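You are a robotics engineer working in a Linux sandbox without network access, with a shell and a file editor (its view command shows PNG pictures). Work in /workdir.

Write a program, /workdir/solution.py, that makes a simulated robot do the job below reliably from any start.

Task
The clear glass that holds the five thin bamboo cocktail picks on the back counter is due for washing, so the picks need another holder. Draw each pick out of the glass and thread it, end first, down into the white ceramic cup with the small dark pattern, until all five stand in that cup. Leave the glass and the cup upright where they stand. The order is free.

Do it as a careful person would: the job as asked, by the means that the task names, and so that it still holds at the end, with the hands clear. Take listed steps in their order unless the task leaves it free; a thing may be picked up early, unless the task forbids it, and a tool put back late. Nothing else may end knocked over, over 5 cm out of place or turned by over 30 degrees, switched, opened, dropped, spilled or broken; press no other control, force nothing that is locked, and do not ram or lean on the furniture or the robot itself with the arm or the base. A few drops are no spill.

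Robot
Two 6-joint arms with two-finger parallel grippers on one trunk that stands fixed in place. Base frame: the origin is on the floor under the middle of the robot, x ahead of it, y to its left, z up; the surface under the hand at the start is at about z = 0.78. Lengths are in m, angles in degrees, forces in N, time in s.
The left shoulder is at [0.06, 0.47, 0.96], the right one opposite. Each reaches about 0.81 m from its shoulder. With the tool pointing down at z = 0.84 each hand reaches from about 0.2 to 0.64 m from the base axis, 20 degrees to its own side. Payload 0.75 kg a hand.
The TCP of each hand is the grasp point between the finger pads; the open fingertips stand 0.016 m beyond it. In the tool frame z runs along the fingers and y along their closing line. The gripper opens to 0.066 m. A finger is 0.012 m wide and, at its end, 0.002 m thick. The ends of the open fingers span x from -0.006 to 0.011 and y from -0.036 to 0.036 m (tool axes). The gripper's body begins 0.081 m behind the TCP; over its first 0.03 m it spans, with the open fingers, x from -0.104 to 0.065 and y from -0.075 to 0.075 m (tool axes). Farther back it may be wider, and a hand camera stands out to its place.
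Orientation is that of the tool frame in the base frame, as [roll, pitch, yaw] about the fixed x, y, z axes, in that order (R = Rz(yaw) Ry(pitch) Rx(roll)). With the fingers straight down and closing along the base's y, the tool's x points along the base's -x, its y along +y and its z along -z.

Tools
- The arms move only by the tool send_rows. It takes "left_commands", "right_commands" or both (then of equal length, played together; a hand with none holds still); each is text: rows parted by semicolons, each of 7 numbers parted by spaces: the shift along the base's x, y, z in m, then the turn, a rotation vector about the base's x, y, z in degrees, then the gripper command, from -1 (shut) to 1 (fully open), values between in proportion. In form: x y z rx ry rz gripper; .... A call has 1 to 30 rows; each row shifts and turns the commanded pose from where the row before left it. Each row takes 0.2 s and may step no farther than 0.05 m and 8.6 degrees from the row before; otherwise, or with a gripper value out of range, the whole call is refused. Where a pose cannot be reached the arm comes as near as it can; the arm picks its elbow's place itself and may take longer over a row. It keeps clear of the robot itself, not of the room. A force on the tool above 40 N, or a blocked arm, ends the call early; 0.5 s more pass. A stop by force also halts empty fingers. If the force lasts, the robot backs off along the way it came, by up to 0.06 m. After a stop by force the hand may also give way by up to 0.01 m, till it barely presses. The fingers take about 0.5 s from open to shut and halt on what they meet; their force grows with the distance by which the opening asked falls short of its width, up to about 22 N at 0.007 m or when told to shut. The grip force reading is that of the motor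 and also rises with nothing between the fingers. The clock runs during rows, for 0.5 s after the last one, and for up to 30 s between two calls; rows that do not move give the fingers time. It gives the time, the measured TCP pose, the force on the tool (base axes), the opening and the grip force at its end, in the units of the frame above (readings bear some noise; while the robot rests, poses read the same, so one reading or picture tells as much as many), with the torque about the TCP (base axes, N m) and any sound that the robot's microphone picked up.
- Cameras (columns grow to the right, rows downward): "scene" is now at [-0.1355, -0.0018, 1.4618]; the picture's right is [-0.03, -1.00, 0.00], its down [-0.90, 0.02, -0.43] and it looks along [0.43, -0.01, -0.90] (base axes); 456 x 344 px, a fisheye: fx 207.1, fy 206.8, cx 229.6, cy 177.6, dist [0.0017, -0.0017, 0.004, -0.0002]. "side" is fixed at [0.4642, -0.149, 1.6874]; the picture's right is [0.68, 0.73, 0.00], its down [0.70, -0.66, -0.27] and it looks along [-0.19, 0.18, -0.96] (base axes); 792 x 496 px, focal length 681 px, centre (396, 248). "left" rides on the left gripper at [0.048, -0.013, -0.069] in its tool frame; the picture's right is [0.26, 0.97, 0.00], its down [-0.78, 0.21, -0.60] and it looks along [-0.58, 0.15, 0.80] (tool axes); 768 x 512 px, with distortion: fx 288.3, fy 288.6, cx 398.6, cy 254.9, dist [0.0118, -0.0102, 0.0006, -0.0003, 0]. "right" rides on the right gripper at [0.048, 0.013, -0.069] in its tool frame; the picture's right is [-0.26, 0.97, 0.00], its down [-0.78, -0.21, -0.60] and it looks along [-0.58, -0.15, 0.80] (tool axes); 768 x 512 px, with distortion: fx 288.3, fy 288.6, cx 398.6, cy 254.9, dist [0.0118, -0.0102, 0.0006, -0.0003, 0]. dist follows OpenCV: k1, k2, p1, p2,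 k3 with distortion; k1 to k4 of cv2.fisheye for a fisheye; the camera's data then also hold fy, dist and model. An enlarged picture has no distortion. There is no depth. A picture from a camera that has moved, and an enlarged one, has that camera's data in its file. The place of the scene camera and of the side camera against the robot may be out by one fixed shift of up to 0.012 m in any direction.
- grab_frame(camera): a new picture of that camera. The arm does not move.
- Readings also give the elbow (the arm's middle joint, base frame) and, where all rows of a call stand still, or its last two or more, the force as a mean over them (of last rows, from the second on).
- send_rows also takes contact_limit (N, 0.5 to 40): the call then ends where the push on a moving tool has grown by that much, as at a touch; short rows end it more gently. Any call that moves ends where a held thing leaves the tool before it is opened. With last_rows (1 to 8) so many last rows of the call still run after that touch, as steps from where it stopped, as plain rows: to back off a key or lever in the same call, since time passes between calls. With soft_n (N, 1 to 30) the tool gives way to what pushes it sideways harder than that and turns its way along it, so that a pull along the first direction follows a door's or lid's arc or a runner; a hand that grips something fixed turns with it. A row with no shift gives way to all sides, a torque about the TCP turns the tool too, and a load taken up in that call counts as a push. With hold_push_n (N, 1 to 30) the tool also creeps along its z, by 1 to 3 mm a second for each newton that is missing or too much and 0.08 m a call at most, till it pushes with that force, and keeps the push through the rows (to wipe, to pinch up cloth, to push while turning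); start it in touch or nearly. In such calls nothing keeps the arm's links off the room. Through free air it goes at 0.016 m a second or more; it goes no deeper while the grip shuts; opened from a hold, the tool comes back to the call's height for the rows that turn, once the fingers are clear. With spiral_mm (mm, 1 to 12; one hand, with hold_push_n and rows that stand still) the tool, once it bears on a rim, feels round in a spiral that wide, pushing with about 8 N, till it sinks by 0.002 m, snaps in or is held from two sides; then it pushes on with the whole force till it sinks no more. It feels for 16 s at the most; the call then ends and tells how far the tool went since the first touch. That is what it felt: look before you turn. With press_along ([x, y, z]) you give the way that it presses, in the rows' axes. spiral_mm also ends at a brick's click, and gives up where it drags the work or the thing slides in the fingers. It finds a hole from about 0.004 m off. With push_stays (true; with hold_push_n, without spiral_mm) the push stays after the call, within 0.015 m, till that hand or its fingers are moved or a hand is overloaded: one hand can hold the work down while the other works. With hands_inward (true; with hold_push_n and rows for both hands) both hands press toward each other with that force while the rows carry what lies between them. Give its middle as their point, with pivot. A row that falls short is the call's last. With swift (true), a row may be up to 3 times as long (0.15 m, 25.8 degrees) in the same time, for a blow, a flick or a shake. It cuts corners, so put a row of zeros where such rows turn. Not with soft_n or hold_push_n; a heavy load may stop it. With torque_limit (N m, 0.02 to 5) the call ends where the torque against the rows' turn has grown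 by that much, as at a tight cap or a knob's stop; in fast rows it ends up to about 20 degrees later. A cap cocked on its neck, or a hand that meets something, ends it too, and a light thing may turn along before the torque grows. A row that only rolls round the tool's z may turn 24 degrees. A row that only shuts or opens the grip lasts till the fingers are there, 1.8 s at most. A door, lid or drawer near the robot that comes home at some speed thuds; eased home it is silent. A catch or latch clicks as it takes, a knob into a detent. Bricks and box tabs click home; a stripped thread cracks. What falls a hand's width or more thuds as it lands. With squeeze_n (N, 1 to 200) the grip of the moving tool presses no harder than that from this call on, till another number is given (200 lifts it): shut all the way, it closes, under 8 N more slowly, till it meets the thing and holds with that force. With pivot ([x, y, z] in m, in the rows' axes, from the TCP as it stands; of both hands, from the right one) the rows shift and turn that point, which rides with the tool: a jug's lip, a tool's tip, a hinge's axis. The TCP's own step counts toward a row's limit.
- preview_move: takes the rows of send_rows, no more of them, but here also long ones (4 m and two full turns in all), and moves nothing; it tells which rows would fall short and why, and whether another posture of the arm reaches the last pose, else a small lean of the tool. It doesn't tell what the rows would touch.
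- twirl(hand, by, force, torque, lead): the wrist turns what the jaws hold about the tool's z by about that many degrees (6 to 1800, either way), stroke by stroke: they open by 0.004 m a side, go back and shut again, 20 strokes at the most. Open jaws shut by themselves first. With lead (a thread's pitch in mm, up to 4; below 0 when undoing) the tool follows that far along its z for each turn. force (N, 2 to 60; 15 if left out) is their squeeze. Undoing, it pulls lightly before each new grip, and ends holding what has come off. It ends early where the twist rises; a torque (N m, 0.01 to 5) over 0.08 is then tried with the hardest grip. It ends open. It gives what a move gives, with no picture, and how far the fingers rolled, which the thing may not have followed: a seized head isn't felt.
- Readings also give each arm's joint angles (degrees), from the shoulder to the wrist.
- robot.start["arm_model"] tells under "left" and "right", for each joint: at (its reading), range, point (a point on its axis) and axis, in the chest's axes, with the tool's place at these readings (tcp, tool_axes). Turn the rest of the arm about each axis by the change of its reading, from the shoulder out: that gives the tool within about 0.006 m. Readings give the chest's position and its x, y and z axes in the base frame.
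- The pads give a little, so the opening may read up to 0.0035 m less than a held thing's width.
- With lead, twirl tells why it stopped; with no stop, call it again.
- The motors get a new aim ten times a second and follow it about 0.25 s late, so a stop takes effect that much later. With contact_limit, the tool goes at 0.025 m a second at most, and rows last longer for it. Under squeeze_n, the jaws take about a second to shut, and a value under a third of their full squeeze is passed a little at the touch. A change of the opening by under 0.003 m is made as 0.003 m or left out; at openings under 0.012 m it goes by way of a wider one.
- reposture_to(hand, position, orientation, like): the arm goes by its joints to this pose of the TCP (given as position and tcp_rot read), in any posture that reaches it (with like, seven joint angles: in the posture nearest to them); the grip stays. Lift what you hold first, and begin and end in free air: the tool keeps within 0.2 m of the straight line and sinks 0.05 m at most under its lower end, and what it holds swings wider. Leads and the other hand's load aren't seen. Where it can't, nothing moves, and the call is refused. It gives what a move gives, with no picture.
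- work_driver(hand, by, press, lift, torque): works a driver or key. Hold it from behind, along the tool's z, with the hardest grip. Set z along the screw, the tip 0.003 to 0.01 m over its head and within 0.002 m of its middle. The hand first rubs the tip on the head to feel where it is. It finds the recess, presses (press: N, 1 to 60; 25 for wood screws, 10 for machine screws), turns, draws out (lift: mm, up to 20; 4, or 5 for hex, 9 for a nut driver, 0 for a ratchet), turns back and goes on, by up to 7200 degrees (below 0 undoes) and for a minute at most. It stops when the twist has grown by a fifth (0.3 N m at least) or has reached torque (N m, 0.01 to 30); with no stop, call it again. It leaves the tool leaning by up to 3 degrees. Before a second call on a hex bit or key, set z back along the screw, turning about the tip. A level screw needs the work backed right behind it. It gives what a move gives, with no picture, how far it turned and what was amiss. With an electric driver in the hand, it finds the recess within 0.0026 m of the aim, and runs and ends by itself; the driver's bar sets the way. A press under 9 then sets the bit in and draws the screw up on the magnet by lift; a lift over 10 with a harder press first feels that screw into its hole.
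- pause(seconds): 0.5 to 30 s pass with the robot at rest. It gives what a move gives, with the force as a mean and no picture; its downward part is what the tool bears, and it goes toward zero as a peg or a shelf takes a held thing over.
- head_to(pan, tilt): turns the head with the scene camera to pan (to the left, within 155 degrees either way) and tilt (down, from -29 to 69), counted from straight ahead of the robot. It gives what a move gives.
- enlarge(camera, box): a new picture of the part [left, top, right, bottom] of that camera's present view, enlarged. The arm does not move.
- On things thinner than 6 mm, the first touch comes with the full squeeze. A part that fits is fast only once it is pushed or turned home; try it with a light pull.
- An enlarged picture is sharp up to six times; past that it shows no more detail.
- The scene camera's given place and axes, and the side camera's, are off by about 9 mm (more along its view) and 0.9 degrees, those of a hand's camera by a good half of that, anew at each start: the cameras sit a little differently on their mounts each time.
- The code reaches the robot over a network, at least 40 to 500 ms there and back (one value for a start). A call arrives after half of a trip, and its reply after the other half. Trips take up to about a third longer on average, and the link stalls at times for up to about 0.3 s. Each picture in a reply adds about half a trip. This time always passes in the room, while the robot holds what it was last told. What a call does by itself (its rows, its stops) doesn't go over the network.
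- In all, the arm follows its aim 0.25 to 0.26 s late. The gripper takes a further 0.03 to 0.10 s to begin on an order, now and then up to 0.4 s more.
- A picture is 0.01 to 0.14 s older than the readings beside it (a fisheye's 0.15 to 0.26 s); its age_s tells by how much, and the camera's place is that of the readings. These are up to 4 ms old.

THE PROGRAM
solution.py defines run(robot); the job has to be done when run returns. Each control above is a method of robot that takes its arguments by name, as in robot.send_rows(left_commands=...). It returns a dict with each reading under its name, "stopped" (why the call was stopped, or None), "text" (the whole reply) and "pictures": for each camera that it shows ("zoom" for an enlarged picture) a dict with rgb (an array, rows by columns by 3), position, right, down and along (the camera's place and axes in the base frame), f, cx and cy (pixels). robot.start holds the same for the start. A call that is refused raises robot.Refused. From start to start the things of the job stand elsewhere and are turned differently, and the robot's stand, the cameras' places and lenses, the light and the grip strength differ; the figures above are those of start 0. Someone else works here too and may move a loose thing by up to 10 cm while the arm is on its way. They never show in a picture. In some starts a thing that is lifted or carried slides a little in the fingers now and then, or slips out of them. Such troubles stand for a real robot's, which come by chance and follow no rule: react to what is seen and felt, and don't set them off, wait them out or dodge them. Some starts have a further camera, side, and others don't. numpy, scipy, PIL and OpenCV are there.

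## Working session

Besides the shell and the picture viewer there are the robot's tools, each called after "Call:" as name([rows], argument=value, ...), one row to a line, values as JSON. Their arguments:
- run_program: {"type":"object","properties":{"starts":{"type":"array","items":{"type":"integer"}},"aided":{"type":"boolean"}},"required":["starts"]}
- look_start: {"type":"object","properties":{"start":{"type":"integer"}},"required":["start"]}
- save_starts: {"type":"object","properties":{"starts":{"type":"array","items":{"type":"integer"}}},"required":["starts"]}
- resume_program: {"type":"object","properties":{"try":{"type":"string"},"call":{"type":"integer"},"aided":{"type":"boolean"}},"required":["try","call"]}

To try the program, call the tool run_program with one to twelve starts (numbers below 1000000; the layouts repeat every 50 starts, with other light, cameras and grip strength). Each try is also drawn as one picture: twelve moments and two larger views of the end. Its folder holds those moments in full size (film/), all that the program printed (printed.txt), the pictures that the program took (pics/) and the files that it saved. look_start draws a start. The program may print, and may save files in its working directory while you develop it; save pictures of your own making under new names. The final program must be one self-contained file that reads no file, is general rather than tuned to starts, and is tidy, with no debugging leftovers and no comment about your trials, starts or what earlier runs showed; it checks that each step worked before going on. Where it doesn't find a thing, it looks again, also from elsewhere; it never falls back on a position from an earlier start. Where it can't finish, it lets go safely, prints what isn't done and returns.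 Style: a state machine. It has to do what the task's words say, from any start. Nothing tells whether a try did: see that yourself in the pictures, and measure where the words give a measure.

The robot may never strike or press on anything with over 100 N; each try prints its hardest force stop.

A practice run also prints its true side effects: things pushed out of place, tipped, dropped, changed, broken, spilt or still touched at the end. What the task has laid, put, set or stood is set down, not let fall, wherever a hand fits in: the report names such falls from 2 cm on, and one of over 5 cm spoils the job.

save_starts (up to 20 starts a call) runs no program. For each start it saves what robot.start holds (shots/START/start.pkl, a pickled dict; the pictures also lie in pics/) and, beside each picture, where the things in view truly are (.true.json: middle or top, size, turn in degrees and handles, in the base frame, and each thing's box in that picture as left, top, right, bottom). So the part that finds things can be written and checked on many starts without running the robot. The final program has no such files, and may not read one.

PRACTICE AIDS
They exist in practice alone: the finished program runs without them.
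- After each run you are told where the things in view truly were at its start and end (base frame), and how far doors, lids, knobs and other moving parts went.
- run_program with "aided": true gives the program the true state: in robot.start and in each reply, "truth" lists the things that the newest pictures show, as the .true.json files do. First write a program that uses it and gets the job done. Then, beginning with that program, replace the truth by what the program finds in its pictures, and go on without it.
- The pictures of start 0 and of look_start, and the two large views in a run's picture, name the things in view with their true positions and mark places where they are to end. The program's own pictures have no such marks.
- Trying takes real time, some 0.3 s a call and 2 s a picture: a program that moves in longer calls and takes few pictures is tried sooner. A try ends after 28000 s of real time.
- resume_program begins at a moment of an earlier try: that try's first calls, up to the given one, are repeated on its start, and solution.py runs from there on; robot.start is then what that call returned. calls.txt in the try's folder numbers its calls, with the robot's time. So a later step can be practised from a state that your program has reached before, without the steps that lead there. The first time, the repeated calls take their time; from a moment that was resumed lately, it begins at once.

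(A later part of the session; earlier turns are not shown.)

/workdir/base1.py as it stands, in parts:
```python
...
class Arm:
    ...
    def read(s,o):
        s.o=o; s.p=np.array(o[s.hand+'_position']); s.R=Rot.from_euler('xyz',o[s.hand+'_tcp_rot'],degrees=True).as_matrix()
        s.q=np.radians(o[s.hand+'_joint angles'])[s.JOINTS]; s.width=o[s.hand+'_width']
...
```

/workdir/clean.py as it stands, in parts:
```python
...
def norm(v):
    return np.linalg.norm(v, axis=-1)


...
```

Call:
run_program(starts=[0,4,5,6,7,8,9,10], aided=true)

```text
start 0: the program ran to its end; ended at 282 s after 161 calls; force stops 0; side effects: none; picture: runs/010_start0/film.png
truly, at the start (base frame, m): bamboo pick middle [0.449, -0.09, 0.858], turned 116.0 degrees; patterned cup middle [0.447, -0.005, 0.832], turned 76.0 degrees; bamboo pick middle [0.471, -0.09, 0.858], turned 65.0 degrees; bamboo pick middle [0.485, -0.107, 0.858], turned 13.0 degrees; bamboo pick middle [0.48, -0.129, 0.858], turned -38.0 degrees; bamboo pick middle [0.46, -0.139, 0.858], turned -90.0 degrees; garnish jar middle [0.46, -0.318, 0.842], turned 60.0 degrees; water glass middle [0.46, -0.113, 0.833], turned -90.0 degrees; garnish jar middle [0.47, -0.445, 0.837], turned 80.0 degrees; syrup squeeze bottle middle [0.6, -0.382, 0.897], turned -90.0 degrees; garnish jar middle [0.48, -0.524, 0.835], turned -90.0 degrees; chopping board middle [0.47, 0.32, 0.786], turned -89.0 degrees
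truly, at the end (base frame, m): bamboo pick middle [0.428, 0.015, 0.857], turned 130.0 degrees; patterned cup middle [0.447, -0.005, 0.832], turned 76.0 degrees; bamboo pick middle [0.473, -0.015, 0.856], turned 54.0 degrees; bamboo pick middle [0.456, -0.031, 0.856], turned 49.0 degrees; bamboo pick middle [0.422, -0.015, 0.856], turned -33.0 degrees; bamboo pick middle [0.432, -0.025, 0.856], turned -132.0 degrees; garnish jar middle [0.46, -0.318, 0.842], turned 60.0 degrees; garnish jar middle [0.47, -0.445, 0.837], turned 80.0 degrees; rolled towel middle [0.46, 0.4, 0.814], turned -76.0 degrees; garnish jar middle [0.48, -0.524, 0.835], turned -90.0 degrees; chopping board middle [0.47, 0.32, 0.786], turned -89.0 degrees; syrup squeeze bottle middle [0.6, -0.382, 0.897], turned -90.0 degrees; water glass middle [0.46, -0.113, 0.833], turned -90.0 degrees; garnish jar middle [0.472, -0.616, 0.83], turned 120.0 degrees
All 5 picks stand in the cup.
t=281 calls 161 set rec * * * * * fin

start 4: the program ran to its end; ended at 264 s after 167 calls; force stops 0; side effects: none; picture: runs/010_start4/film.png
truly, at the start (base frame, m): bamboo pick middle [0.399, 0.01, 0.858], turned 116.0 degrees; patterned cup middle [0.446, 0.092, 0.832], turned -112.0 degrees; bamboo pick middle [0.421, 0.01, 0.858], turned 65.0 degrees; bamboo pick middle [0.435, -0.007, 0.858], turned 13.0 degrees; bamboo pick middle [0.43, -0.029, 0.858], turned -38.0 degrees; bamboo pick middle [0.41, -0.039, 0.858], turned -90.0 degrees; garnish jar middle [0.41, -0.218, 0.842], turned 60.0 degrees; water glass middle [0.41, -0.013, 0.833], turned -90.0 degrees; garnish jar middle [0.42, -0.345, 0.837], turned 80.0 degrees; syrup squeeze bottle middle [0.55, -0.282,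 0.897], turned -90.0 degrees; chopping board middle [0.42, 0.42, 0.786], turned -89.0 degrees; rocks glass middle [0.64, 0.305, 0.824], turned -90.0 degrees; rolled towel middle [0.41, 0.5, 0.814], turned -76.0 degrees; garnish jar middle [0.43, -0.424, 0.835], turned -90.0 degrees
truly, at the end (base frame, m): bamboo pick middle [0.465, 0.072, 0.857], turned 134.0 degrees; patterned cup middle [0.446, 0.092, 0.832], turned -112.0 degrees; bamboo pick middle [0.427, 0.11, 0.856], turned 132.0 degrees; bamboo pick middle [0.423, 0.099, 0.854], turned 49.0 degrees; bamboo pick middle [0.425, 0.075, 0.856], turned -46.0 degrees; bamboo pick middle [0.46, 0.117, 0.856], turned -43.0 degrees; garnish jar middle [0.42, -0.345, 0.837], turned 80.0 degrees; garnish jar middle [0.43, -0.424, 0.835], turned -90.0 degrees; garnish jar middle [0.41, -0.218, 0.842], turned 60.0 degrees; garnish jar middle [0.422, -0.516, 0.83], turned 120.0 degrees; syrup squeeze bottle middle [0.55, -0.282, 0.897], turned -90.0 degrees; rolled towel middle [0.41, 0.5, 0.814], turned -76.0 degrees; chopping board middle [0.42, 0.42, 0.786], turned -89.0 degrees; garnish jar middle [0.61, -0.424, 0.88], turned 160.0 degrees; garnish jar middle [0.41, -0.634, 0.822], turned 140.0 degrees; garnish jar middle [0.62, -0.547, 0.882], turned 180.0 degrees
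All 5 picks stand in the cup.
t=264 calls 167 set rec * * * * * fin

start 5: the program ran to its end; ended at 259 s after 167 calls; force stops 0; side effects: none; picture: runs/010_start5/film.png
truly, at the start (base frame, m): bamboo pick middle [0.349, -0.04, 0.858], turned 116.0 degrees; patterned cup middle [0.392, 0.046, 0.832], turned -81.0 degrees; bamboo pick middle [0.371, -0.04, 0.858], turned 65.0 degrees; bamboo pick middle [0.385, -0.057, 0.858], turned 13.0 degrees; bamboo pick middle [0.38, -0.079, 0.858], turned -38.0 degrees; bamboo pick middle [0.36, -0.089, 0.858], turned -90.0 degrees; garnish jar middle [0.36, -0.268, 0.842], turned 60.0 degrees; water glass middle [0.36, -0.063, 0.833], turned -90.0 degrees; syrup squeeze bottle middle [0.5, -0.332, 0.897], turned -90.0 degrees; garnish jar middle [0.37, -0.395, 0.837], turned 80.0 degrees; garnish jar middle [0.38, -0.474, 0.835], turned -90.0 degrees; herb liqueur bottle middle [0.7, -0.161, 0.888], turned -103.0 degrees; garnish jar middle [0.56, -0.474, 0.88], turned 160.0 degrees; rocks glass middle [0.59, 0.255, 0.824], turned -90.0 degrees
truly, at the end (base frame, m): bamboo pick middle [0.412, 0.027, 0.857], turned 128.0 degrees; patterned cup middle [0.392, 0.046, 0.832], turned -81.0 degrees; bamboo pick middle [0.365, 0.048, 0.855], turned 61.0 degrees; bamboo pick middle [0.379, 0.021, 0.857], turned 43.0 degrees; bamboo pick middle [0.399, 0.031, 0.851], turned -115.0 degrees; bamboo pick middle [0.369, 0.062, 0.856], turned -118.0 degrees; garnish jar middle [0.37, -0.395, 0.837], turned 80.0 degrees; garnish jar middle [0.36, -0.268, 0.842], turned 60.0 degrees; garnish jar middle [0.38, -0.474, 0.835], turned -90.0 degrees; syrup squeeze bottle middle [0.5, -0.332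, 0.897], turned -90.0 degrees; rolled towel middle [0.36, 0.45, 0.814], turned -76.0 degrees; chopping board middle [0.37, 0.37, 0.786], turned -89.0 degrees; garnish jar middle [0.372, -0.566, 0.83], turned 120.0 degrees; garnish jar middle [0.56, -0.474, 0.88], turned 160.0 degrees; rocks glass middle [0.59, 0.345, 0.824], turned -90.0 degrees; rocks glass middle [0.59, 0.435, 0.824], turned -90.0 degrees
All 5 picks stand in the cup.
t=259 calls 167 set rec * * * * * fin

start 6: the program ran to its end; ended at 323 s after 208 calls; force stops 0; side effects: none; picture: runs/010_start6/film.png
truly, at the start (base frame, m): bamboo pick middle [0.399, 0.01, 0.858], turned 116.0 degrees; patterned cup middle [0.441, 0.097, 0.832], turned -5.0 degrees; bamboo pick middle [0.421, 0.01, 0.858], turned 65.0 degrees; bamboo pick middle [0.435, -0.007, 0.858], turned 13.0 degrees; bamboo pick middle [0.43, -0.029, 0.858], turned -38.0 degrees; bamboo pick middle [0.41, -0.039, 0.858], turned -90.0 degrees; garnish jar middle [0.41, -0.218, 0.842], turned 60.0 degrees; water glass middle [0.41, -0.013, 0.833], turned -90.0 degrees; garnish jar middle [0.42, -0.345, 0.837], turned 80.0 degrees; syrup squeeze bottle middle [0.55, -0.282, 0.897], turned -90.0 degrees; garnish jar middle [0.43, -0.424, 0.835], turned -90.0 degrees; chopping board middle [0.42, 0.42, 0.786], turned -89.0 degrees
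truly, at the end (base frame, m): bamboo pick middle [0.461, 0.078, 0.856], turned 135.0 degrees; patterned cup middle [0.441, 0.097, 0.832], turned -5.0 degrees; bamboo pick middle [0.422, 0.114, 0.856], turned 138.0 degrees; bamboo pick middle [0.448, 0.122, 0.856], turned 40.0 degrees; bamboo pick middle [0.461, 0.115, 0.855], turned -41.0 degrees; bamboo pick middle [0.419, 0.077, 0.856], turned -44.0 degrees; garnish jar middle [0.42, -0.345, 0.837], turned 80.0 degrees; garnish jar middle [0.43, -0.424, 0.835], turned -90.0 degrees; garnish jar middle [0.41, -0.218, 0.842], turned 60.0 degrees; garnish jar middle [0.422, -0.516, 0.83], turned 120.0 degrees; rolled towel middle [0.41, 0.5, 0.814], turned -76.0 degrees; chopping board middle [0.42, 0.42, 0.786], turned -89.0 degrees; syrup squeeze bottle middle [0.55, -0.282, 0.897], turned -90.0 degrees; garnish jar middle [0.61, -0.424, 0.88], turned 160.0 degrees; garnish jar middle [0.41, -0.634, 0.822], turned 140.0 degrees; garnish jar middle [0.62, -0.547, 0.882], turned 180.0 degrees
All 5 picks stand in the cup.
t=323 calls 208 set rec * cho app sur rec * * * * fin

start 7: the program ran to its end; ended at 274 s after 179 calls; force stops 0; side effects: none; picture: runs/010_start7/film.png
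truly, at the start (base frame, m): bamboo pick middle [0.449, -0.09, 0.858], turned 116.0 degrees; patterned cup middle [0.482, -0.001, 0.832], turned 86.0 degrees; bamboo pick middle [0.471, -0.09, 0.858], turned 65.0 degrees; bamboo pick middle [0.485, -0.107, 0.858], turned 13.0 degrees; bamboo pick middle [0.48, -0.129, 0.858], turned -38.0 degrees; bamboo pick middle [0.46, -0.139, 0.858], turned -90.0 degrees; garnish jar middle [0.46, -0.318, 0.842], turned 60.0 degrees; water glass middle [0.46, -0.113, 0.833], turned -90.0 degrees; garnish jar middle [0.47, -0.445, 0.837], turned 80.0 degrees; syrup squeeze bottle middle [0.6, -0.382, 0.897], turned -90.0 degrees; garnish jar middle [0.48, -0.524, 0.835], turned -90.0 degrees; chopping board middle [0.47, 0.32, 0.786], turned -89.0 degrees; garnish jar middle [0.66, -0.524, 0.88], turned 160.0 degrees; garnish jar middle [0.472, -0.616, 0.83], turned 120.0 degrees
truly, at the end (base frame, m): bamboo pick middle [0.471, 0.019, 0.854], turned 152.0 degrees; patterned cup middle [0.482, -0.001, 0.832], turned 86.0 degrees; bamboo pick middle [0.489, -0.027, 0.857], turned 48.0 degrees; bamboo pick middle [0.454, 0.002, 0.857], turned 58.0 degrees; bamboo pick middle [0.459, -0.014, 0.856], turned -40.0 degrees; bamboo pick middle [0.465, -0.019, 0.856], turned -134.0 degrees; garnish jar middle [0.46, -0.318, 0.842], turned 60.0 degrees; garnish jar middle [0.47, -0.445, 0.837], turned 80.0 degrees; rolled towel middle [0.46, 0.4, 0.814], turned -76.0 degrees; garnish jar middle [0.48, -0.524, 0.835], turned -90.0 degrees; chopping board middle [0.47, 0.32, 0.786], turned -89.0 degrees; syrup squeeze bottle middle [0.6, -0.382, 0.897], turned -90.0 degrees; water glass middle [0.46, -0.114, 0.833], turned -90.0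 degrees; garnish jar middle [0.472, -0.616, 0.83], turned 120.0 degrees; garnish jar middle [0.66, -0.524, 0.88], turned 160.0 degrees
All 5 picks stand in the cup.
t=274 calls 179 set rec * * * * * fin

start 8: the program ran to its end; ended at 243 s after 157 calls; force stops 0; side effects: none; picture: runs/010_start8/film.png
truly, at the start (base frame, m): bamboo pick middle [0.399, -0.09, 0.858], turned 116.0 degrees; patterned cup middle [0.331, -0.013, 0.832], turned -14.0 degrees; bamboo pick middle [0.421, -0.09, 0.858], turned 65.0 degrees; bamboo pick middle [0.435, -0.107, 0.858], turned 13.0 degrees; bamboo pick middle [0.43, -0.129, 0.858], turned -38.0 degrees; bamboo pick middle [0.41, -0.139, 0.858], turned -90.0 degrees; garnish jar middle [0.41, -0.318, 0.842], turned 60.0 degrees; water glass middle [0.41, -0.113, 0.833], turned -90.0 degrees; garnish jar middle [0.42, -0.445, 0.837], turned 80.0 degrees; syrup squeeze bottle middle [0.55, -0.382, 0.897], turned -90.0 degrees; garnish jar middle [0.43, -0.524, 0.835], turned -90.0 degrees; chopping board middle [0.42, 0.32, 0.786], turned -89.0 degrees; garnish jar middle [0.61, -0.524, 0.88], turned 160.0 degrees
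truly, at the end (base frame, m): bamboo pick middle [0.348, -0.034, 0.856], turned 116.0 degrees; patterned cup middle [0.331, -0.013, 0.832], turned -14.0 degrees; bamboo pick middle [0.347, 0.009, 0.857], turned 59.0 degrees; bamboo pick middle [0.359, -0.019, 0.856], turned 69.0 degrees; bamboo pick middle [0.31, 0.006, 0.856], turned 57.0 degrees; bamboo pick middle [0.318, -0.034, 0.856], turned -127.0 degrees; garnish jar middle [0.41, -0.318, 0.842], turned 60.0 degrees; garnish jar middle [0.42, -0.445, 0.837], turned 80.0 degrees; rolled towel middle [0.41, 0.4, 0.814], turned -76.0 degrees; syrup squeeze bottle middle [0.55, -0.382, 0.897], turned -90.0 degrees; garnish jar middle [0.43, -0.524, 0.835], turned -90.0 degrees; chopping board middle [0.42, 0.32, 0.786], turned -89.0 degrees; water glass middle [0.412, -0.113, 0.833], turned -90.0 degrees; garnish jar middle [0.422, -0.616, 0.83], turned 120.0 degrees; garnish jar middle [0.61, -0.524, 0.88], turned 160.0 degrees; rocks glass middle [0.64, 0.385, 0.824], turned -90.0 degrees
All 5 picks stand in the cup.
t=243 calls 157 set rec * * * * * fin

start 9: the program ran to its end; ended at 250 s after 173 calls; force stops 0; side effects: none; picture: runs/010_start9/film.png
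truly, at the start (base frame, m): bamboo pick middle [0.399, 0.01, 0.858], turned 116.0 degrees; patterned cup middle [0.389, 0.097, 0.832], turned -165.0 degrees; bamboo pick middle [0.421, 0.01, 0.858], turned 65.0 degrees; bamboo pick middle [0.435, -0.007, 0.858], turned 13.0 degrees; bamboo pick middle [0.43, -0.029, 0.858], turned -38.0 degrees; bamboo pick middle [0.41, -0.039, 0.858], turned -90.0 degrees; water glass middle [0.41, -0.013, 0.833], turned -90.0 degrees; garnish jar middle [0.41, -0.218, 0.842], turned 60.0 degrees; garnish jar middle [0.42, -0.345, 0.837], turned 80.0 degrees; syrup squeeze bottle middle [0.55, -0.282, 0.897], turned -90.0 degrees; garnish jar middle [0.43, -0.424, 0.835], turned -90.0 degrees
truly, at the end (base frame, m): bamboo pick middle [0.405, 0.075, 0.856], turned 131.0 degrees; patterned cup middle [0.389, 0.097, 0.832], turned -165.0 degrees; bamboo pick middle [0.412, 0.115, 0.856], turned 131.0 degrees; bamboo pick middle [0.362, 0.091, 0.856], turned 46.0 degrees; bamboo pick middle [0.379, 0.072, 0.857], turned -57.0 degrees; bamboo pick middle [0.374, 0.118, 0.856], turned -42.0 degrees; garnish jar middle [0.42, -0.345, 0.837], turned 80.0 degrees; garnish jar middle [0.43, -0.424, 0.835], turned -90.0 degrees; garnish jar middle [0.41, -0.218, 0.842], turned 60.0 degrees; rolled towel middle [0.41, 0.5, 0.814], turned -76.0 degrees; garnish jar middle [0.422, -0.516, 0.83], turned 120.0 degrees; chopping board middle [0.42, 0.42, 0.786], turned -89.0 degrees; syrup squeeze bottle middle [0.55, -0.282, 0.897], turned -90.0 degrees; garnish jar middle [0.61, -0.424, 0.88], turned 160.0 degrees; garnish jar middle [0.41, -0.634, 0.822], turned 140.0 degrees; rocks glass middle [0.64, 0.395, 0.824], turned -90.0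 degrees
All 5 picks stand in the cup.
t=250 calls 173 set rec * * * * * fin

start 10: the program ran to its end; ended at 282 s after 169 calls; force stops 0; side effects: none; picture: runs/010_start10/film.png
truly, at the start (base frame, m): bamboo pick middle [0.399, 0.01, 0.858], turned 116.0 degrees; patterned cup middle [0.312, 0.038, 0.832], turned 87.0 degrees; bamboo pick middle [0.421, 0.01, 0.858], turned 65.0 degrees; bamboo pick middle [0.435, -0.007, 0.858], turned 13.0 degrees; bamboo pick middle [0.43, -0.029, 0.858], turned -38.0 degrees; bamboo pick middle [0.41, -0.039, 0.858], turned -90.0 degrees; garnish jar middle [0.41, -0.218, 0.842], turned 60.0 degrees; water glass middle [0.41, -0.013, 0.833], turned -90.0 degrees; garnish jar middle [0.42, -0.345, 0.837], turned 80.0 degrees; syrup squeeze bottle middle [0.55, -0.282, 0.897], turned -90.0 degrees; garnish jar middle [0.43, -0.424, 0.835], turned -90.0 degrees
truly, at the end (base frame, m): bamboo pick middle [0.325, 0.016, 0.856], turned 121.0 degrees; patterned cup middle [0.312, 0.038, 0.832], turned 87.0 degrees; bamboo pick middle [0.327, 0.062, 0.857], turned 63.0 degrees; bamboo pick middle [0.338, 0.029, 0.855], turned 50.0 degrees; bamboo pick middle [0.287, 0.031, 0.855], turned -52.0 degrees; bamboo pick middle [0.291, 0.025, 0.856], turned -117.0 degrees; garnish jar middle [0.42, -0.345, 0.837], turned 80.0 degrees; garnish jar middle [0.43, -0.424, 0.835], turned -90.0 degrees; garnish jar middle [0.41, -0.218, 0.842], turned 60.0 degrees; garnish jar middle [0.422, -0.516, 0.83], turned 120.0 degrees; rolled towel middle [0.41, 0.5, 0.814], turned -76.0 degrees; chopping board middle [0.42, 0.42, 0.786], turned -89.0 degrees; syrup squeeze bottle middle [0.55, -0.282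, 0.897], turned -90.0 degrees; garnish jar middle [0.61, -0.424, 0.88], turned 160.0 degrees; garnish jar middle [0.41, -0.634, 0.822], turned 140.0 degrees; rocks glass middle [0.64, 0.395, 0.824], turned -90.0 degrees
All 5 picks stand in the cup.
t=282 calls 169 set rec * * * * * fin
```

```bash
cd /workdir && python3 dig.py 010; cat > prob.py <<'E'
import sys,re,glob,numpy as np
for d in sorted(glob.glob('runs/%s*'%sys.argv[1])):
    txt=open(d+'/log.txt').read().split('\n'); prev=[]; out=[]
    for i,l in enumerate(txt):
        if 'probe held' in l:
            H=eval(l[l.index('['):]); O=eval(next(x for x in txt[i+1:] if 'probe open' in x).split(' ',6)[-1][0:] if False else (lambda x:x[x.index('['):])(next(x for x in txt[i+1:] if 'probe open' in x)))
            rel=next(x for x in txt[i+1:] if 'release' in x); az=float(re.search(r'az (\S+)',rel)[1]); u=np.array([np.cos(np.radians(az)),np.sin(np.radians(az))])
            T=next((x for x in txt[i+1:] if x.startswith('   truth')),None); T=eval(T[9:]); c=[t[1] for t in T if t[0]=='patte'][0]
            A=[([t[1][0]-c[0],t[1][1]-c[1],t[1][2]],t[2]) for t in T if t[0]=='bambo' and np.hypot(t[1][0]-c[0],t[1][1]-c[1])<45]
            pick=lambda S:min(S,key=lambda p:np.linalg.norm(np.array(p[0][:2])-22*u)) if S else None
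            f=lambda p:'-' if p is None else 'r%2.0f z%d %2s'%(np.array(p[0][:2])@u,p[0][2]-858,p[1])
            out.append('%s > %s > %s'%(f(pick(H)),f(pick(O)),f(pick(A))))
    print(d[5:],' | '.join(out))
E
python3 prob.py 010; grep -B14 -A3 "target False" runs/010_start6/log.txt | cut -c1-170
```

```text
010_start0 unloc 0/42 innov<6.5 looks 13 bad 0 held 6,2,10,3,9 relz 5,5,4,5,3 r<18 | moved g0 c0 gtilt<8 tilts [8, 10, 10, 10, 14] n=555555
010_start4 unloc 0/45 innov<1.9 looks 16 bad 0 held 2,4,1,1,0 relz 6,7,6,8,6 r<17 | moved g1 c0 gtilt<8 tilts [9, 10, 13, 15, 19] n=555555
010_start5 unloc 0/45 innov<2.0 looks 16 bad 0 held 2,5,2,2,5 relz 5,3,3,7,2 r<20 | moved g1 c0 gtilt<8 tilts [9, 10, 12, 16, 27] n=555555
010_start6 unloc 0/63 innov<2.3 looks 30 bad 0 held 2,4,3,2,3 relz 4,8,6,5,7 r<17 | moved g0 c0 gtilt<8 tilts [8, 11, 12, 13, 14] n=5555555
010_start7 unloc 0/51 innov<2.7 looks 22 bad 0 held 1,2,2,4,5 relz 9,2,5,4,0 r<17 | moved g1 c0 gtilt<8 tilts [8, 10, 12, 15, 19] n=555455
010_start8 unloc 0/40 innov<7.6 looks 11 bad 0 held 4,7,4,6,6 relz 6,4,8,3,5 r<16 | moved g2 c0 gtilt<8 tilts [10, 11, 11, 12, 15] n=555555
010_start9 unloc 0/48 innov<2.9 looks 19 bad 0 held 2,4,2,3,0 relz 5,8,6,6,7 r<18 | moved g0 c0 gtilt<8 tilts [9, 10, 11, 11, 13] n=555555
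010_start10 unloc 0/46 innov<4.1 looks 17 bad 0 held 3,1,4,5,5 relz 3,8,7,4,3 r<16 | moved g1 c0 gtilt<9 tilts [7, 13, 14, 15, 17] n=555544
010_start0 r17 z2  7 > r25 z-2 14 > r25 z-2 14 | r25 z6  6 > r27 z-1  8 > r27 z-1  8 | r23 z4  6 > r26 z-1  8 > r27 z-2 10 | r22 z7  7 > r26 z-1 10 > r26 z-2 10 | r23 z3  7 > r27 z-2 10 > r27 z-2 10
010_start10 r17 z4  6 > r26 z-2 14 > r26 z-2 14 | r20 z11  8 > r25 z-2 13 > r25 z-2 13 | r24 z6  4 > r28 z-1  7 > r28 z-1  7 | r23 z1  6 > r25 z-1  7 > r14 z-3 17 | r19 z-1  6 > r22 z-2  9 > r26 z-3 15
010_start4 r23 z6  5 > r28 z-1  9 > r28 z-1  9 | r20 z8  8 > r26 z-2 13 > r26 z-2 13 | r21 z7  6 > r25 z-1  7 > r28 z-2 10 | r24 z9  6 > r26 z-1  7 > r11 z-4 20 | r25 z6  6 > r27 z-2  9 > r26 z-2 15
010_start5 r22 z5  5 > r28 z-1 10 > r28 z-1 10 | r25 z5  6 > r27 z-1  8 > r27 z-1  8 | r19 z2  7 > r22 z-2  8 > r27 z-2 12 | r20 z8  8 > r26 z-2 13 > r15 z-7 27 | r26 z5  7 > r28 z-1  9 > r28 z-1  9
010_start6 r22 z5  5 > r28 z-2 11 > r28 z-2 11 | r21 z10  9 > r26 z-2 12 > r25 z-2 13 | r25 z6  6 > r28 z-1  7 > r30 z-2  8 | r21 z2  6 > r24 z-2 12 > r24 z-2 12 | r18 z8  7 > r22 z-1  8 > r23 z-3 14
010_start7 r23 z10  8 > r27 z-2 12 > r22 z-3 19 | r19 z2  7 > r27 z-2 12 > r25 z-2 15 | r22 z5  7 > r24 z-3 14 > r24 z-3 14 | r22 z3  6 > r25 z-1  9 > r26 z-1 10 | r24 z2  6 > r28 z-1  7 > r27 z-1  8
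010_start8 r21 z11  6 > r27 z-2 11 > r27 z-2 11 | r22 z9  6 > r27 z-1 10 > r27 z-1 10 | r15 z12  7 > r24 z-2 15 > r24 z-2 15 | r21 z4  5 > r24 z-1  8 > r28 z-2 11 | r22 z7  8 > r25 z-2  9 > r28 z-2 12
010_start9 r21 z3  6 > r27 z-2 11 > r27 z-2 11 | r22 z8  6 > r27 z-1 11 > r26 z-2 13 | r23 z5  6 > r26 z-1  7 > r29 z-2  9 | r23 z3  7 > r27 z-2 11 > r27 z-2 11 | r22 z6  7 > r27 z-1 10 > r27 z-1 10
```

```bash
cd /workdir && ls && cat build.sh && wc -l src/*.py && cat src/a_head.py src/b_vision.py
```

```text
an.py
base1.py
build.sh
clean.py
dig.py
exp1.py
exp2.py
exp3.py
exp4.py
explib.py
fing.pkl
kin.py
mont.py
pics
prob.py
runs
shots
show.py
snap.py
solution.py
src
src_v1
start0
summ.py
t1.py
t10.py
t11.py
t12.py
t13.py
t14.py
t15.py
t2.py
t3.py
t4.py
t5.py
t6.py
t7.py
t8.py
t9.py
v
vis0.py
vis1.py
#!/bin/bash
cd /workdir; cat src/[a-e]_*.py > clean.py
if [ "$1" = final ]; then cp clean.py solution.py; else cat clean.py src/z_dev.py $1 > solution.py; fi
python3 -c "import ast;ast.parse(open('/workdir/solution.py').read())" && wc -l clean.py
  113 src/a_head.py
  369 src/b_vision.py
  167 src/c_arm.py
  117 src/d_plan.py
  247 src/e_job.py
   90 src/z_dev.py
   12 src/z_probe.py
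 1115 total
"""Moves five bamboo picks from a clear glass into a white cup.

Every hand picture is first located against the counter's pattern as the head
camera sees it, because the joint readings alone are some degrees off. The picks
are then found as thin wooden bars that agree with all pictures at once.
"""
import cv2
import numpy as np
from numpy.lib.stride_tricks import sliding_window_view
from scipy.ndimage import map_coordinates
from scipy.optimize import least_squares
from scipy.spatial.transform import Rotation

UP = np.array([0.0, 0.0, 1.0])
PICKS = 5
COUNTER_Z = 0.78
MIDDLE = np.array([0.41, -0.01, COUNTER_Z])     # of the counter in front of the robot
FLOOR_Z = 0.788                 # inner bottom of the glass and of the cup
RIM_Z = 0.885                   # rim of both
CUP_RADIUS, GLASS_RADIUS = 0.041, 0.036
LENGTH, WIDTH, THICKNESS = 0.14, 0.007, 0.003
FINGER_END = 0.016              # along the tool's z
PAD = np.array([0.004, 0.0, 0.004])     # middle of the pads in the tool frame


# ---------------------------------------------------------------- geometry

def norm(v):
    return np.linalg.norm(v, axis=-1)


def unit(v):
    return v / (norm(v)[..., None] + 1e-12)


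def flat(v):
    return v * np.array([1.0, 1.0, 0.0])


def turn(vector):
    return Rotation.from_rotvec(vector).as_matrix()


def turn_of(matrix):
    return Rotation.from_matrix(matrix).as_rotvec()


def difference(pose, start):
    """The shift and the rotation vector that lead from the start to the pose."""
    return np.r_[pose[0] - start[0], turn_of(pose[1] @ start[1].T)]


def shifted(pose, change):
    return pose[0] + change[:3], turn(change[3:]) @ pose[1]


def subdivide(path, metres, degrees):
    """Poses along the path, no farther apart than given, without its first one."""
    poses = []
    for start, end in zip(path, path[1:]):
        change = difference(end, start)
        count = int(max(norm(change[:3]) / metres, np.degrees(norm(change[3:])) / degrees)) + 1
        poses += [shifted(start, change * k / count) for k in range(1, count + 1)]
    return poses


def solve(slopes, error):
    return np.linalg.solve(slopes.T @ slopes + 1e-5 * np.eye(6), slopes.T @ error)


def circle(centre, radius, count=36):
    a = np.linspace(0, 2 * np.pi, count, endpoint=False)
    return centre + radius * np.column_stack([np.cos(a), np.sin(a), 0 * a])


def lattice(*axes):
    """All combinations of the values along the axes, as an array of points."""
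    return np.stack(np.meshgrid(*axes, indexing="ij"), -1)


class Pick:
    """A flat bar: its lower end, its direction and the direction of its width."""

    def __init__(self, foot, axis, wide=(1.0, 0.3, 0.1)):
        self.foot, self.axis = foot, unit(axis)
        self.thin = unit(np.cross(self.axis, wide))
        self.wide = np.cross(self.thin, self.axis)
        self.top = foot + LENGTH * self.axis

    def points(self, count=29):
        return np.linspace(self.foot, self.top, count)

    def corners(self):
        steps = lattice([0, LENGTH], [-WIDTH / 2, WIDTH / 2], [-THICKNESS / 2, THICKNESS / 2])
        return self.foot + steps.reshape(-1, 3) @ [self.axis, self.wide, self.thin]

    def at_height(self, z):
        return self.foot + self.axis * (z - self.foot[2]) / max(self.axis[2], 0.1)

    def carried_by(self, pose):
        """This pick, given in the tool frame, in the base frame."""
        return Pick(pose[0] + pose[1] @ self.foot, pose[1] @ self.axis, pose[1] @ self.wide)

    def seen_from(self, pose):
        """This pick in the tool frame."""
        return self.carried_by((-pose[1].T @ pose[0], pose[1].T))

    def varied(self, x):
        """The pick with its foot shifted, its top shifted across it, and rolled."""
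        axis = self.top + x[3] * self.wide + x[4] * self.thin - self.foot - x[:3]
        return Pick(self.foot + x[:3], axis, np.cos(x[5]) * self.wide + np.sin(x[5]) * self.thin)


# ---------------------------------------------------------------- pictures

def blur(image, sigma):
    return cv2.GaussianBlur(image, (0, 0), sigma)


def grow(mask, pixels):
    kernel = cv2.getStructuringElement(cv2.MORPH_ELLIPSE, (2 * pixels + 1, 2 * pixels + 1))
    return cv2.dilate(mask.astype(np.uint8), kernel) > 0


class View:
    """A picture without distortion, with its camera's place and axes."""

    def __init__(self, picture):
        self.focal = np.array([picture["f"], picture.get("fy", picture["f"])])
        self.centre = np.array([picture["cx"], picture["cy"]])
        self.place = np.array(picture["position"], float)
        self.axes = turn(turn_of(np.column_stack([picture[k] for k in ("right", "down", "along")])))
        rgb = picture["rgb"]
        if "dist" in picture:
            lens = np.vstack([np.column_stack([np.diag(self.focal), self.centre]), UP])
            rgb = cv2.undistort(rgb, lens, np.array(picture["dist"], float))
        rgb = rgb.astype(np.float32)
        r, g, b = cv2.split(blur(rgb, 0.7))
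        orange = np.minimum((g - b) / (g + b + 20), 3 * (r - g) / (r + g + 20))
        self.wood = orange - 0.185 - 0.4 * np.median(orange)
        self.light = np.log(rgb.mean(2) + 8)
        self.white = np.log(b + 8)
        self.hidden = np.zeros(self.wood.shape, bool)

    def nudge(self, change):
        self.axes, self.place = turn(change[:3]) @ self.axes, self.place + change[3:]

    def project(self, points):
        local = (points - self.place) @ self.axes
        return local[..., :2] / np.maximum(local[..., 2:], 1e-3) * self.focal + self.centre

    def rays(self, pixels):
        local = np.column_stack([(pixels - self.centre) / self.focal, np.ones(len(pixels))])
        return unit(local @ self.axes.T)

    def sample(self, image, points):
        """The image's values at a two-dimensional array of points; 0 outside it."""
        pixels = self.project(points).astype(np.float32)
        return cv2.remap(image.astype(np.float32), pixels, None, cv2.INTER_LINEAR)

    def cover(self, points):
        """The mask of the pixels inside the points' outline."""
        pixels = np.clip(self.project(points), -4000, 4000).round().astype(np.int32)
        mask = np.zeros(self.wood.shape, np.uint8)
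        return cv2.fillConvexPoly(mask, cv2.convexHull(pixels), 1) > 0


WIDE, NARROW = (0.06, 0.015, 0.005), (0.01, 0.005)      # how far off a view is sought, step by step


class Counter:
    """The counter's pattern seen from above; it tells where a hand camera truly is."""

    CELL, PATCH = 0.00125, 16
    GRID = lattice(np.arange(0.15, 0.8, CELL), np.arange(-0.36, 0.34, CELL), [COUNTER_Z])[:, :, 0]

    def __init__(self, head_view):
        self.pattern, self.seen = self.from_above(head_view)

    def from_above(self, view):
        light = view.sample(view.light, self.GRID)
        fine = blur(light, 0.8) - blur(light, 4)
        fine /= np.sqrt(blur(fine * fine, 4)) + 0.02
        ray = self.GRID - view.place
        sharp = norm(ray) ** 2 / -ray[..., 2] / view.focal[0] < 0.0035
        seen = sharp & (view.sample(~view.hidden, self.GRID) > 0.9)
        return fine * seen, seen

    def matches(self, view, reach):
        """The places of patches in the view, and their likeness to the pattern at each offset."""
        pattern, seen = self.from_above(view)
        h, r = self.PATCH, int(reach / self.CELL)
        whole = ~grow(~(seen & self.seen), h - 2)
        padded = np.pad(self.pattern, r)
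        corners = 12 * np.argwhere(whole[:-2 * h:12, :-2 * h:12] & whole[h:-h:12, h:-h:12])
        likeness = [cv2.matchTemplate(padded[i:i + 2 * (h + r) + 1, j:j + 2 * (h + r) + 1],
                                      pattern[i:i + 2 * h + 1, j:j + 2 * h + 1], cv2.TM_CCORR_NORMED) for i, j in corners]
        return self.GRID[tuple(corners.T + h)], np.maximum(np.reshape(likeness, (-1, 2 * r + 1, 2 * r + 1)), 0) ** 2

    def slopes(self, view, places):
        """By how many cells the places slide over the counter as the view's camera turns and shifts."""
        ray = places - view.place
        slide = np.eye(3)[:2] - (ray[:, :2] / ray[:, 2:])[:, :, None] * UP
        return np.concatenate([np.cross(ray[:, None], slide), slide], 2) / self.CELL

    @staticmethod
    def climb(likeness, slopes, guesses, steps):
        """Moves guesses uphill on the patches' likeness, dropping the worse half each time; gives the best."""
        maps = likeness, *np.gradient(likeness, axis=(1, 2))
        squares = np.einsum("nij,nik->njk", slopes, slopes)
        for _ in range(steps):
            cells = np.einsum("nij,mj->imn", slopes, guesses) + likeness.shape[1] // 2
            where = [np.broadcast_to(np.arange(len(slopes)), cells.shape[1:]), *cells]
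            height, *rise = (map_coordinates(m, where, order=1) for m in maps)
            pull = np.einsum("nij,imn->mj", slopes, np.array(rise)) - guesses
            stiffness = 0.5 * np.tensordot(height, squares, 1) + np.eye(guesses.shape[1])
            better = np.argsort(0.5 * norm(guesses) ** 2 - height.sum(1))[:max(len(guesses) // 2, 8)]
            guesses = (guesses + np.linalg.solve(stiffness, pull[..., None])[..., 0])[better]
        return guesses[0]

    def shift(self, view, reach):
        """Moves the view's camera to where its patches are most like the pattern."""
        places, likeness = self.matches(view, reach)
        if len(places) < 20:
            return
        scale = reach * np.repeat([1.0, 0.3], 3)
        slopes, size = self.slopes(view, places) * scale, likeness.shape[1]
        peaks = np.column_stack(np.divmod(likeness.reshape(len(places), -1).argmax(1), size)) - size // 2
        odds = likeness.max((1, 2)) + 1e-6
        trios = np.random.default_rng(0).choice(len(places), (400, 3), p=odds / odds.sum())
        rows = slopes[trios].reshape(-1, 6, 6)
        guesses = np.linalg.solve(rows.transpose(0, 2, 1) @ rows + np.eye(6), rows.transpose(0, 2, 1) @ peaks[trios].reshape(-1, 6, 1))
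        view.nudge(scale * self.climb(likeness, slopes, np.vstack([np.zeros(6), guesses[..., 0]]), 14))

    def locate(self, view, reaches):
        """Corrects the view's camera; gives how alike the two patterns then are."""
        for reach in reaches:
            self.shift(view, reach)
        pattern, seen = self.from_above(view)
        weight = (seen & self.seen) * np.minimum(0.3 / norm(self.GRID - view.place), 1) ** 3
        mine, theirs = (np.sum(weight * p * p) + 1 for p in (pattern, self.pattern))
        return np.sum(weight * pattern * self.pattern) / np.sqrt(mine * theirs)

    def level(self, head, views):
        """Corrects the head camera's own tilt from located hand views."""
        scale = np.r_[np.tile(np.repeat([0.05, 0.02], 3), len(views)), np.repeat([0.01, 0.005], 3)]
        slopes, likeness = [], []
        for k, view in enumerate(views):
            places, alike = self.matches(view, 0.005)
            rows = np.zeros((len(places), 2, len(scale)))
            rows[..., 6 * k:6 * k + 6], rows[..., -6:] = self.slopes(view, places), -self.slopes(head, places)
            slopes.append(rows * scale)
            likeness.append(alike)
        changes = scale * self.climb(np.vstack(likeness), np.vstack(slopes), 0 * scale[None], 30)
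        for view, change in zip(views + [head], changes.reshape(-1, 6)):
            view.nudge(change)
        self.pattern, self.seen = self.from_above(head)


def finger_edges(width, side):
    """Outer edge, end and inner edge of a finger in the tool frame, each as two points."""
    front, back = np.array([0.0095, 0.0012, FINGER_END]), np.array([-0.0003, 0.0, FINGER_END])
    edges = [[front + [0.0062, 0.0126, -0.03], front], [front * [1, 0, 1], back], [back, back + [-0.0045, 0, -0.03]]]
    return (np.array(edges) + [0, width / 2, 0]) * [1, side, 1]


def find_mount(views, width, place, axes):
    """The camera's place in the tool frame at which the dark fingers' outlines fit the pictures."""
    view = View.__new__(View)
    view.focal, view.centre, view.place, view.axes = views[0].focal, views[0].centre, place, axes
    light = blur(np.mean([v.light for v in views], 0), 1.0)
    points, outward = [], []
    for side in (-1, 1):
        for (a, b), count in zip(finger_edges(width, side), (24, 12, 20)):
            along = unit(view.project(b) - view.project(a))
            points += list(np.linspace(a, b, count))
            outward += [side * np.array([-along[1], along[0]])] * count
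    best = np.zeros(3)
    for step, count in ((0.001, 15), (0.0003, 5)):
        span = step * np.arange(-count, count + 1)
        shifts = best + lattice(span, span, span).reshape(-1, 3)
        pixels = view.project(np.array(points) - shifts[:, None])
        outside, inside = (cv2.remap(light, (pixels + gap * np.array(outward)).astype(np.float32), None, cv2.INTER_LINEAR)
                           for gap in (2, -2))
        fit = np.tanh((outside - inside) / 0.4).mean(1)
        best = shifts[fit.argmax()]
    return place + best


# ---------------------------------------------------------------- the cup and the picks

AREA_X, AREA_Y, AREA_CELL = (0.14, 0.68), (-0.28, 0.28), 0.00125
AREA = lattice(np.arange(*AREA_X, AREA_CELL), np.arange(*AREA_Y, AREA_CELL), [0.0])[:, :, 0]


def find_cup(view):
    """The middle of the cup's rim, a thin white ring, or None."""
    span = AREA_CELL * np.arange(-40, 41)
    x, y = np.meshgrid(span, span)
    radius, sector = np.hypot(x, y), np.round(np.arctan2(y, x) * 8 / np.pi) % 16
    white = view.sample(view.white, AREA + RIM_Z * UP) - np.median(view.white)
    score = 0
    for k in range(16):
        arcs = [((np.abs(radius - r) < 0.0018) & (sector == k)).astype(np.float32) for r in (0.032, 0.0388, 0.045)]
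        inside, rim, outside = (cv2.filter2D(white, -1, arc / arc.sum()) for arc in arcs)
        score = score + np.tanh(10 * (rim - np.maximum(inside, outside))) * (rim > 0.3) / 16
    return AREA.reshape(-1, 3)[score.argmax()] + RIM_Z * UP if score.max() > 0.55 else None


def behind_wall(cup, place, points):
    """Whether the cup's wall stands between the place and each of the points."""
    low = points[..., 2:] < RIM_Z
    start = (points - cup)[..., :2]
    way = (place - points)[..., :2] * low * (RIM_Z - points[..., 2:]) / (place[2] - points[..., 2:] + 1e-9)
    share = np.clip(-(start * way).sum(-1) / ((way * way).sum(-1) + 1e-12), 0, 1)
    return low[..., 0] & (norm(start + share[..., None] * way) < CUP_RADIUS + 0.002) \
        & (np.maximum(norm(start), norm(start + way)) > CUP_RADIUS - 0.006)


class Witness:
    """Tells of points: 1 for wood, -2 for none, and 0 where fingers, glare or the cup may hide it."""

    def __init__(self, view, cup):
        self.view, self.cup = view, cup
        self.body = view.cover(np.vstack([circle(cup, CUP_RADIUS), circle(flat(cup) + COUNTER_Z * UP, CUP_RADIUS)]))
        glare = grow(view.white > np.median(view.white) + 0.8, 1) & ~self.body
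        self.votes = np.where(grow(view.wood > 0, 2), 1.0, np.where(view.hidden | glare, 0.0, -2.0))

    def visible(self, points):
        near = self.view.sample(self.body, points) > 0
        near[near] = behind_wall(self.cup, self.view.place, points[near])
        return ~near

    def ask(self, points):
        return self.view.sample(self.votes, points) * self.visible(points)


def breadth(pick, view):
    """The direction across the pick as the view sees it, and half the pick's breadth that way."""
    across = unit(np.cross(pick.axis, pick.foot - view.place))
    return across, WIDTH / 2 * abs(across @ pick.wide) + THICKNESS / 2 * abs(across @ pick.thin)


def side_points(pick, others, view, reach):
    """Where the wood ends on either side of the pick, unless another pick ends there."""
    across, half = breadth(pick, view)
    sides = np.repeat([-1, 1], 24)
    middles = np.tile(pick.points(26)[1:-1], (2, 1))
    offsets = half + np.linspace(-reach, reach, 21)
    lines = middles[:, None] + (sides[:, None] * offsets)[..., None] * across
    wood = view.sample(view.wood, lines)
    ends = (wood[:, :-1] > 0) & (wood[:, 1:] < 0) & (view.sample(view.hidden, lines)[:, 1:] == 0)
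    row = np.nonzero(ends.any(1))[0]
    k = (ends[row] / (1 + np.abs(np.arange(20) - 9.5))).argmax(1)
    share = (wood[row, k] / (wood[row, k] - wood[row, k + 1]))[:, None]
    points, sides = lines[row, k] * (1 - share) + lines[row, k + 1] * share, sides[row]
    for other in others:
        same_way = sides * np.sign(breadth(other, view)[0] @ across)
        mine = np.abs(overhang(pick, view, points, sides)) < np.abs(overhang(other, view, points, same_way))
        pixels, (foot, top) = view.project(points), view.project(np.array([other.foot, other.top]))
        mine |= ((pixels - foot) @ (top - foot) < 0) | ((pixels - top) @ (top - foot) > 0)
        points, sides = points[mine], sides[mine]
    return points, sides


def overhang(pick, view, points, sides):
    """How many pixels the points seem to lie outside the given sides of the pick."""
    across, half = breadth(pick, view)
    rays, to_foot = unit(points - view.place), pick.foot - view.place
    onward = np.cross(across, pick.axis)
    return (sides * (rays @ across) - half * (rays @ onward) / (to_foot @ onward)) * view.focal[0] - 0.2


def fit_pick(pick, others, views, reaches=(0.003, 0.0015), foot_spread=(0.02, 0.02, 0.0001)):
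    """The pick laid onto the wooden edges beside it."""
    spread = np.array([*foot_spread, 0.02, 0.02, 10.0])
    for reach in reaches:
        edges = [side_points(pick, others, view, reach) for view in views]

        def misfit(x):
            varied = pick.varied(x * spread)
            return np.concatenate([x] + [overhang(varied, view, *edge) for view, edge in zip(views, edges)])

        fits = [least_squares(misfit, np.r_[np.zeros(5), roll], loss="cauchy", f_scale=300 * reach, max_nfev=8)
                for roll in ((0, 0.08, 0.16, 0.24) if reach > 0.002 else (0,))]
        pick = pick.varied(min(fits, key=lambda fit: fit.cost).x * spread)
    return pick


def fit_picks(picks, views):
    picks = list(picks)
    for k in 2 * list(range(len(picks))):
        picks[k] = fit_pick(picks[k], picks[:k] + picks[k + 1:], views)
    return picks


def standing_lines(witnesses, cup):
    """Feet and directions of lines from a vessel's bottom to above its rim that look wooden."""
    heights = np.linspace(FLOOR_Z + 0.02, RIM_Z + 0.012, 10)
    volume = np.array([sum(w.ask(AREA + z * UP) for w in witnesses) for z in heights])
    tops = 2 * np.argwhere(volume[-1, ::2, ::2] >= 1.5)
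    tops = tops[np.argsort(-volume[-1][tuple(tops.T)])[:400]]
    span = np.arange(-70, 71, 2)
    steps = lattice(span, span).reshape(-1, 2)
    steps = steps[norm(steps) <= 70]
    share = (heights[-1] - heights) / (heights[-1] - FLOOR_Z)
    paths = np.round(steps[:, None] * share[:, None]).astype(int) + 70
    volume = np.pad(volume, ((0, 0), (70, 70), (70, 70)), constant_values=-9)
    feet, axes = [], []
    for i, j in tops:
        score = volume[np.arange(len(heights)), i + paths[..., 0], j + paths[..., 1]].mean(1)
        at_foot, at_rim = (norm((AREA[i, j] - cup)[:2] + AREA_CELL * steps * part) < CUP_RADIUS - 0.002 for part in (1, 0.11))
        score[at_foot != at_rim] = -99
        for k in np.argsort(-score)[:25]:
            foot = AREA[i, j] + [*(AREA_CELL * steps[k]), FLOOR_Z]
            feet.append(foot)
            axes.append(AREA[i, j] + heights[-1] * UP - foot)
    return np.reshape(feet, (-1, 3)), unit(np.reshape(axes, (-1, 3)))


def find_picks(views, cup):
    """The standing picks: lines are taken one by one for as long as they explain more wood."""
    witnesses = [Witness(view, cup) for view in views]
    feet, axes = standing_lines(witnesses, cup)
    if not len(feet):
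        return []
    lines = feet[:, None] + axes[:, None] * np.linspace(0.02, LENGTH - 0.004, 24)[:, None]
    against = sum(np.minimum(w.ask(lines), 0) for w in witnesses).mean(1)

    def new_wood(points, known):
        share = []
        for view, witness in zip(views, witnesses):
            wood = view.wood > 0
            for pick in known:
                wood &= ~grow(view.cover(pick.corners()), 2)
            share.append((view.sample(wood, points) * witness.visible(points)).mean(1))
        return np.sum(share, 0)

    picks = []
    for _ in range(PICKS + 2):
        gain = new_wood(lines, picks) + against
        best = gain.argmax()
        if gain[best] < 0.3:
            break
        picks.append(fit_pick(Pick(feet[best], axes[best]), [], views))
        against[best] = -9
    picks = fit_picks(picks, views)
    while picks:
        own = [new_wood(p.points()[None, 4:], [q for q in picks if q is not p])[0] for p in picks]
        if min(own) > 0.3 and len(picks) <= PICKS:
            break
        picks.pop(int(np.argmin(own)))
    return picks


def confirms(view, pick, cup):
    """Whether the view shows the pick's upper half where it is thought to be."""
    votes = Witness(view, cup).ask(pick.points()[None, 14:-1])
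    return (votes > 0.5).sum() > 3 * (votes < -0.5).sum() + 2


def find_held(expected, pose, views, before):
    """The pick in the fingers, which may have turned or slid since it was taken, or None."""
    place, axes = pose
    hanging = (place + axes @ PAD - expected.foot) @ expected.axis
    options = lattice(np.arange(-60, 61) * 0.015, np.arange(-2, 3) * 0.012, np.arange(-2, 3) * 0.002)
    swing, lean, along = options.reshape(-1, 3).T[..., None]
    forward = np.cross(axes[:, 1], expected.axis)
    downward = unit(-expected.axis + np.tan(swing) * forward + lean * axes[:, 1])
    starts = expected.foot + hanging * expected.axis + along * forward
    lines = starts[:, None] + downward[:, None] * np.arange(0.02, 0.165, 0.002)[:, None]
    feet = lines[:, 31:-4]
    score = -0.2 * np.log1p(norm(feet - expected.foot) / 0.003) - 20 * np.abs(along) - 4 * np.abs(lean)
    on_pick, past_foot = np.repeat([0.06, 0.2, 0], [27, 4, 5]), np.repeat([0, 0.2], [32, 4])
    for view, unknown in zip(views, (views[0].hidden, grow(before.wood > 0, 3))):
        wood = grow(view.wood > 0, 1)
        for agrees, weights in ((wood, on_pick), (~wood, past_foot)):
            votes = view.sample(blur((agrees - 0.85) * ~unknown, 1.0), lines)
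            score += sliding_window_view(votes, len(weights), axis=1) @ weights
    best, end = np.unravel_index(score.argmax(), score.shape)
    seen = max(view.sample(view.wood > 0, lines[None, best, :end + 31]).mean() for view in views)
    return Pick(feet[best, end], -downward[best], expected.wide) if seen > 0.4 else None
```

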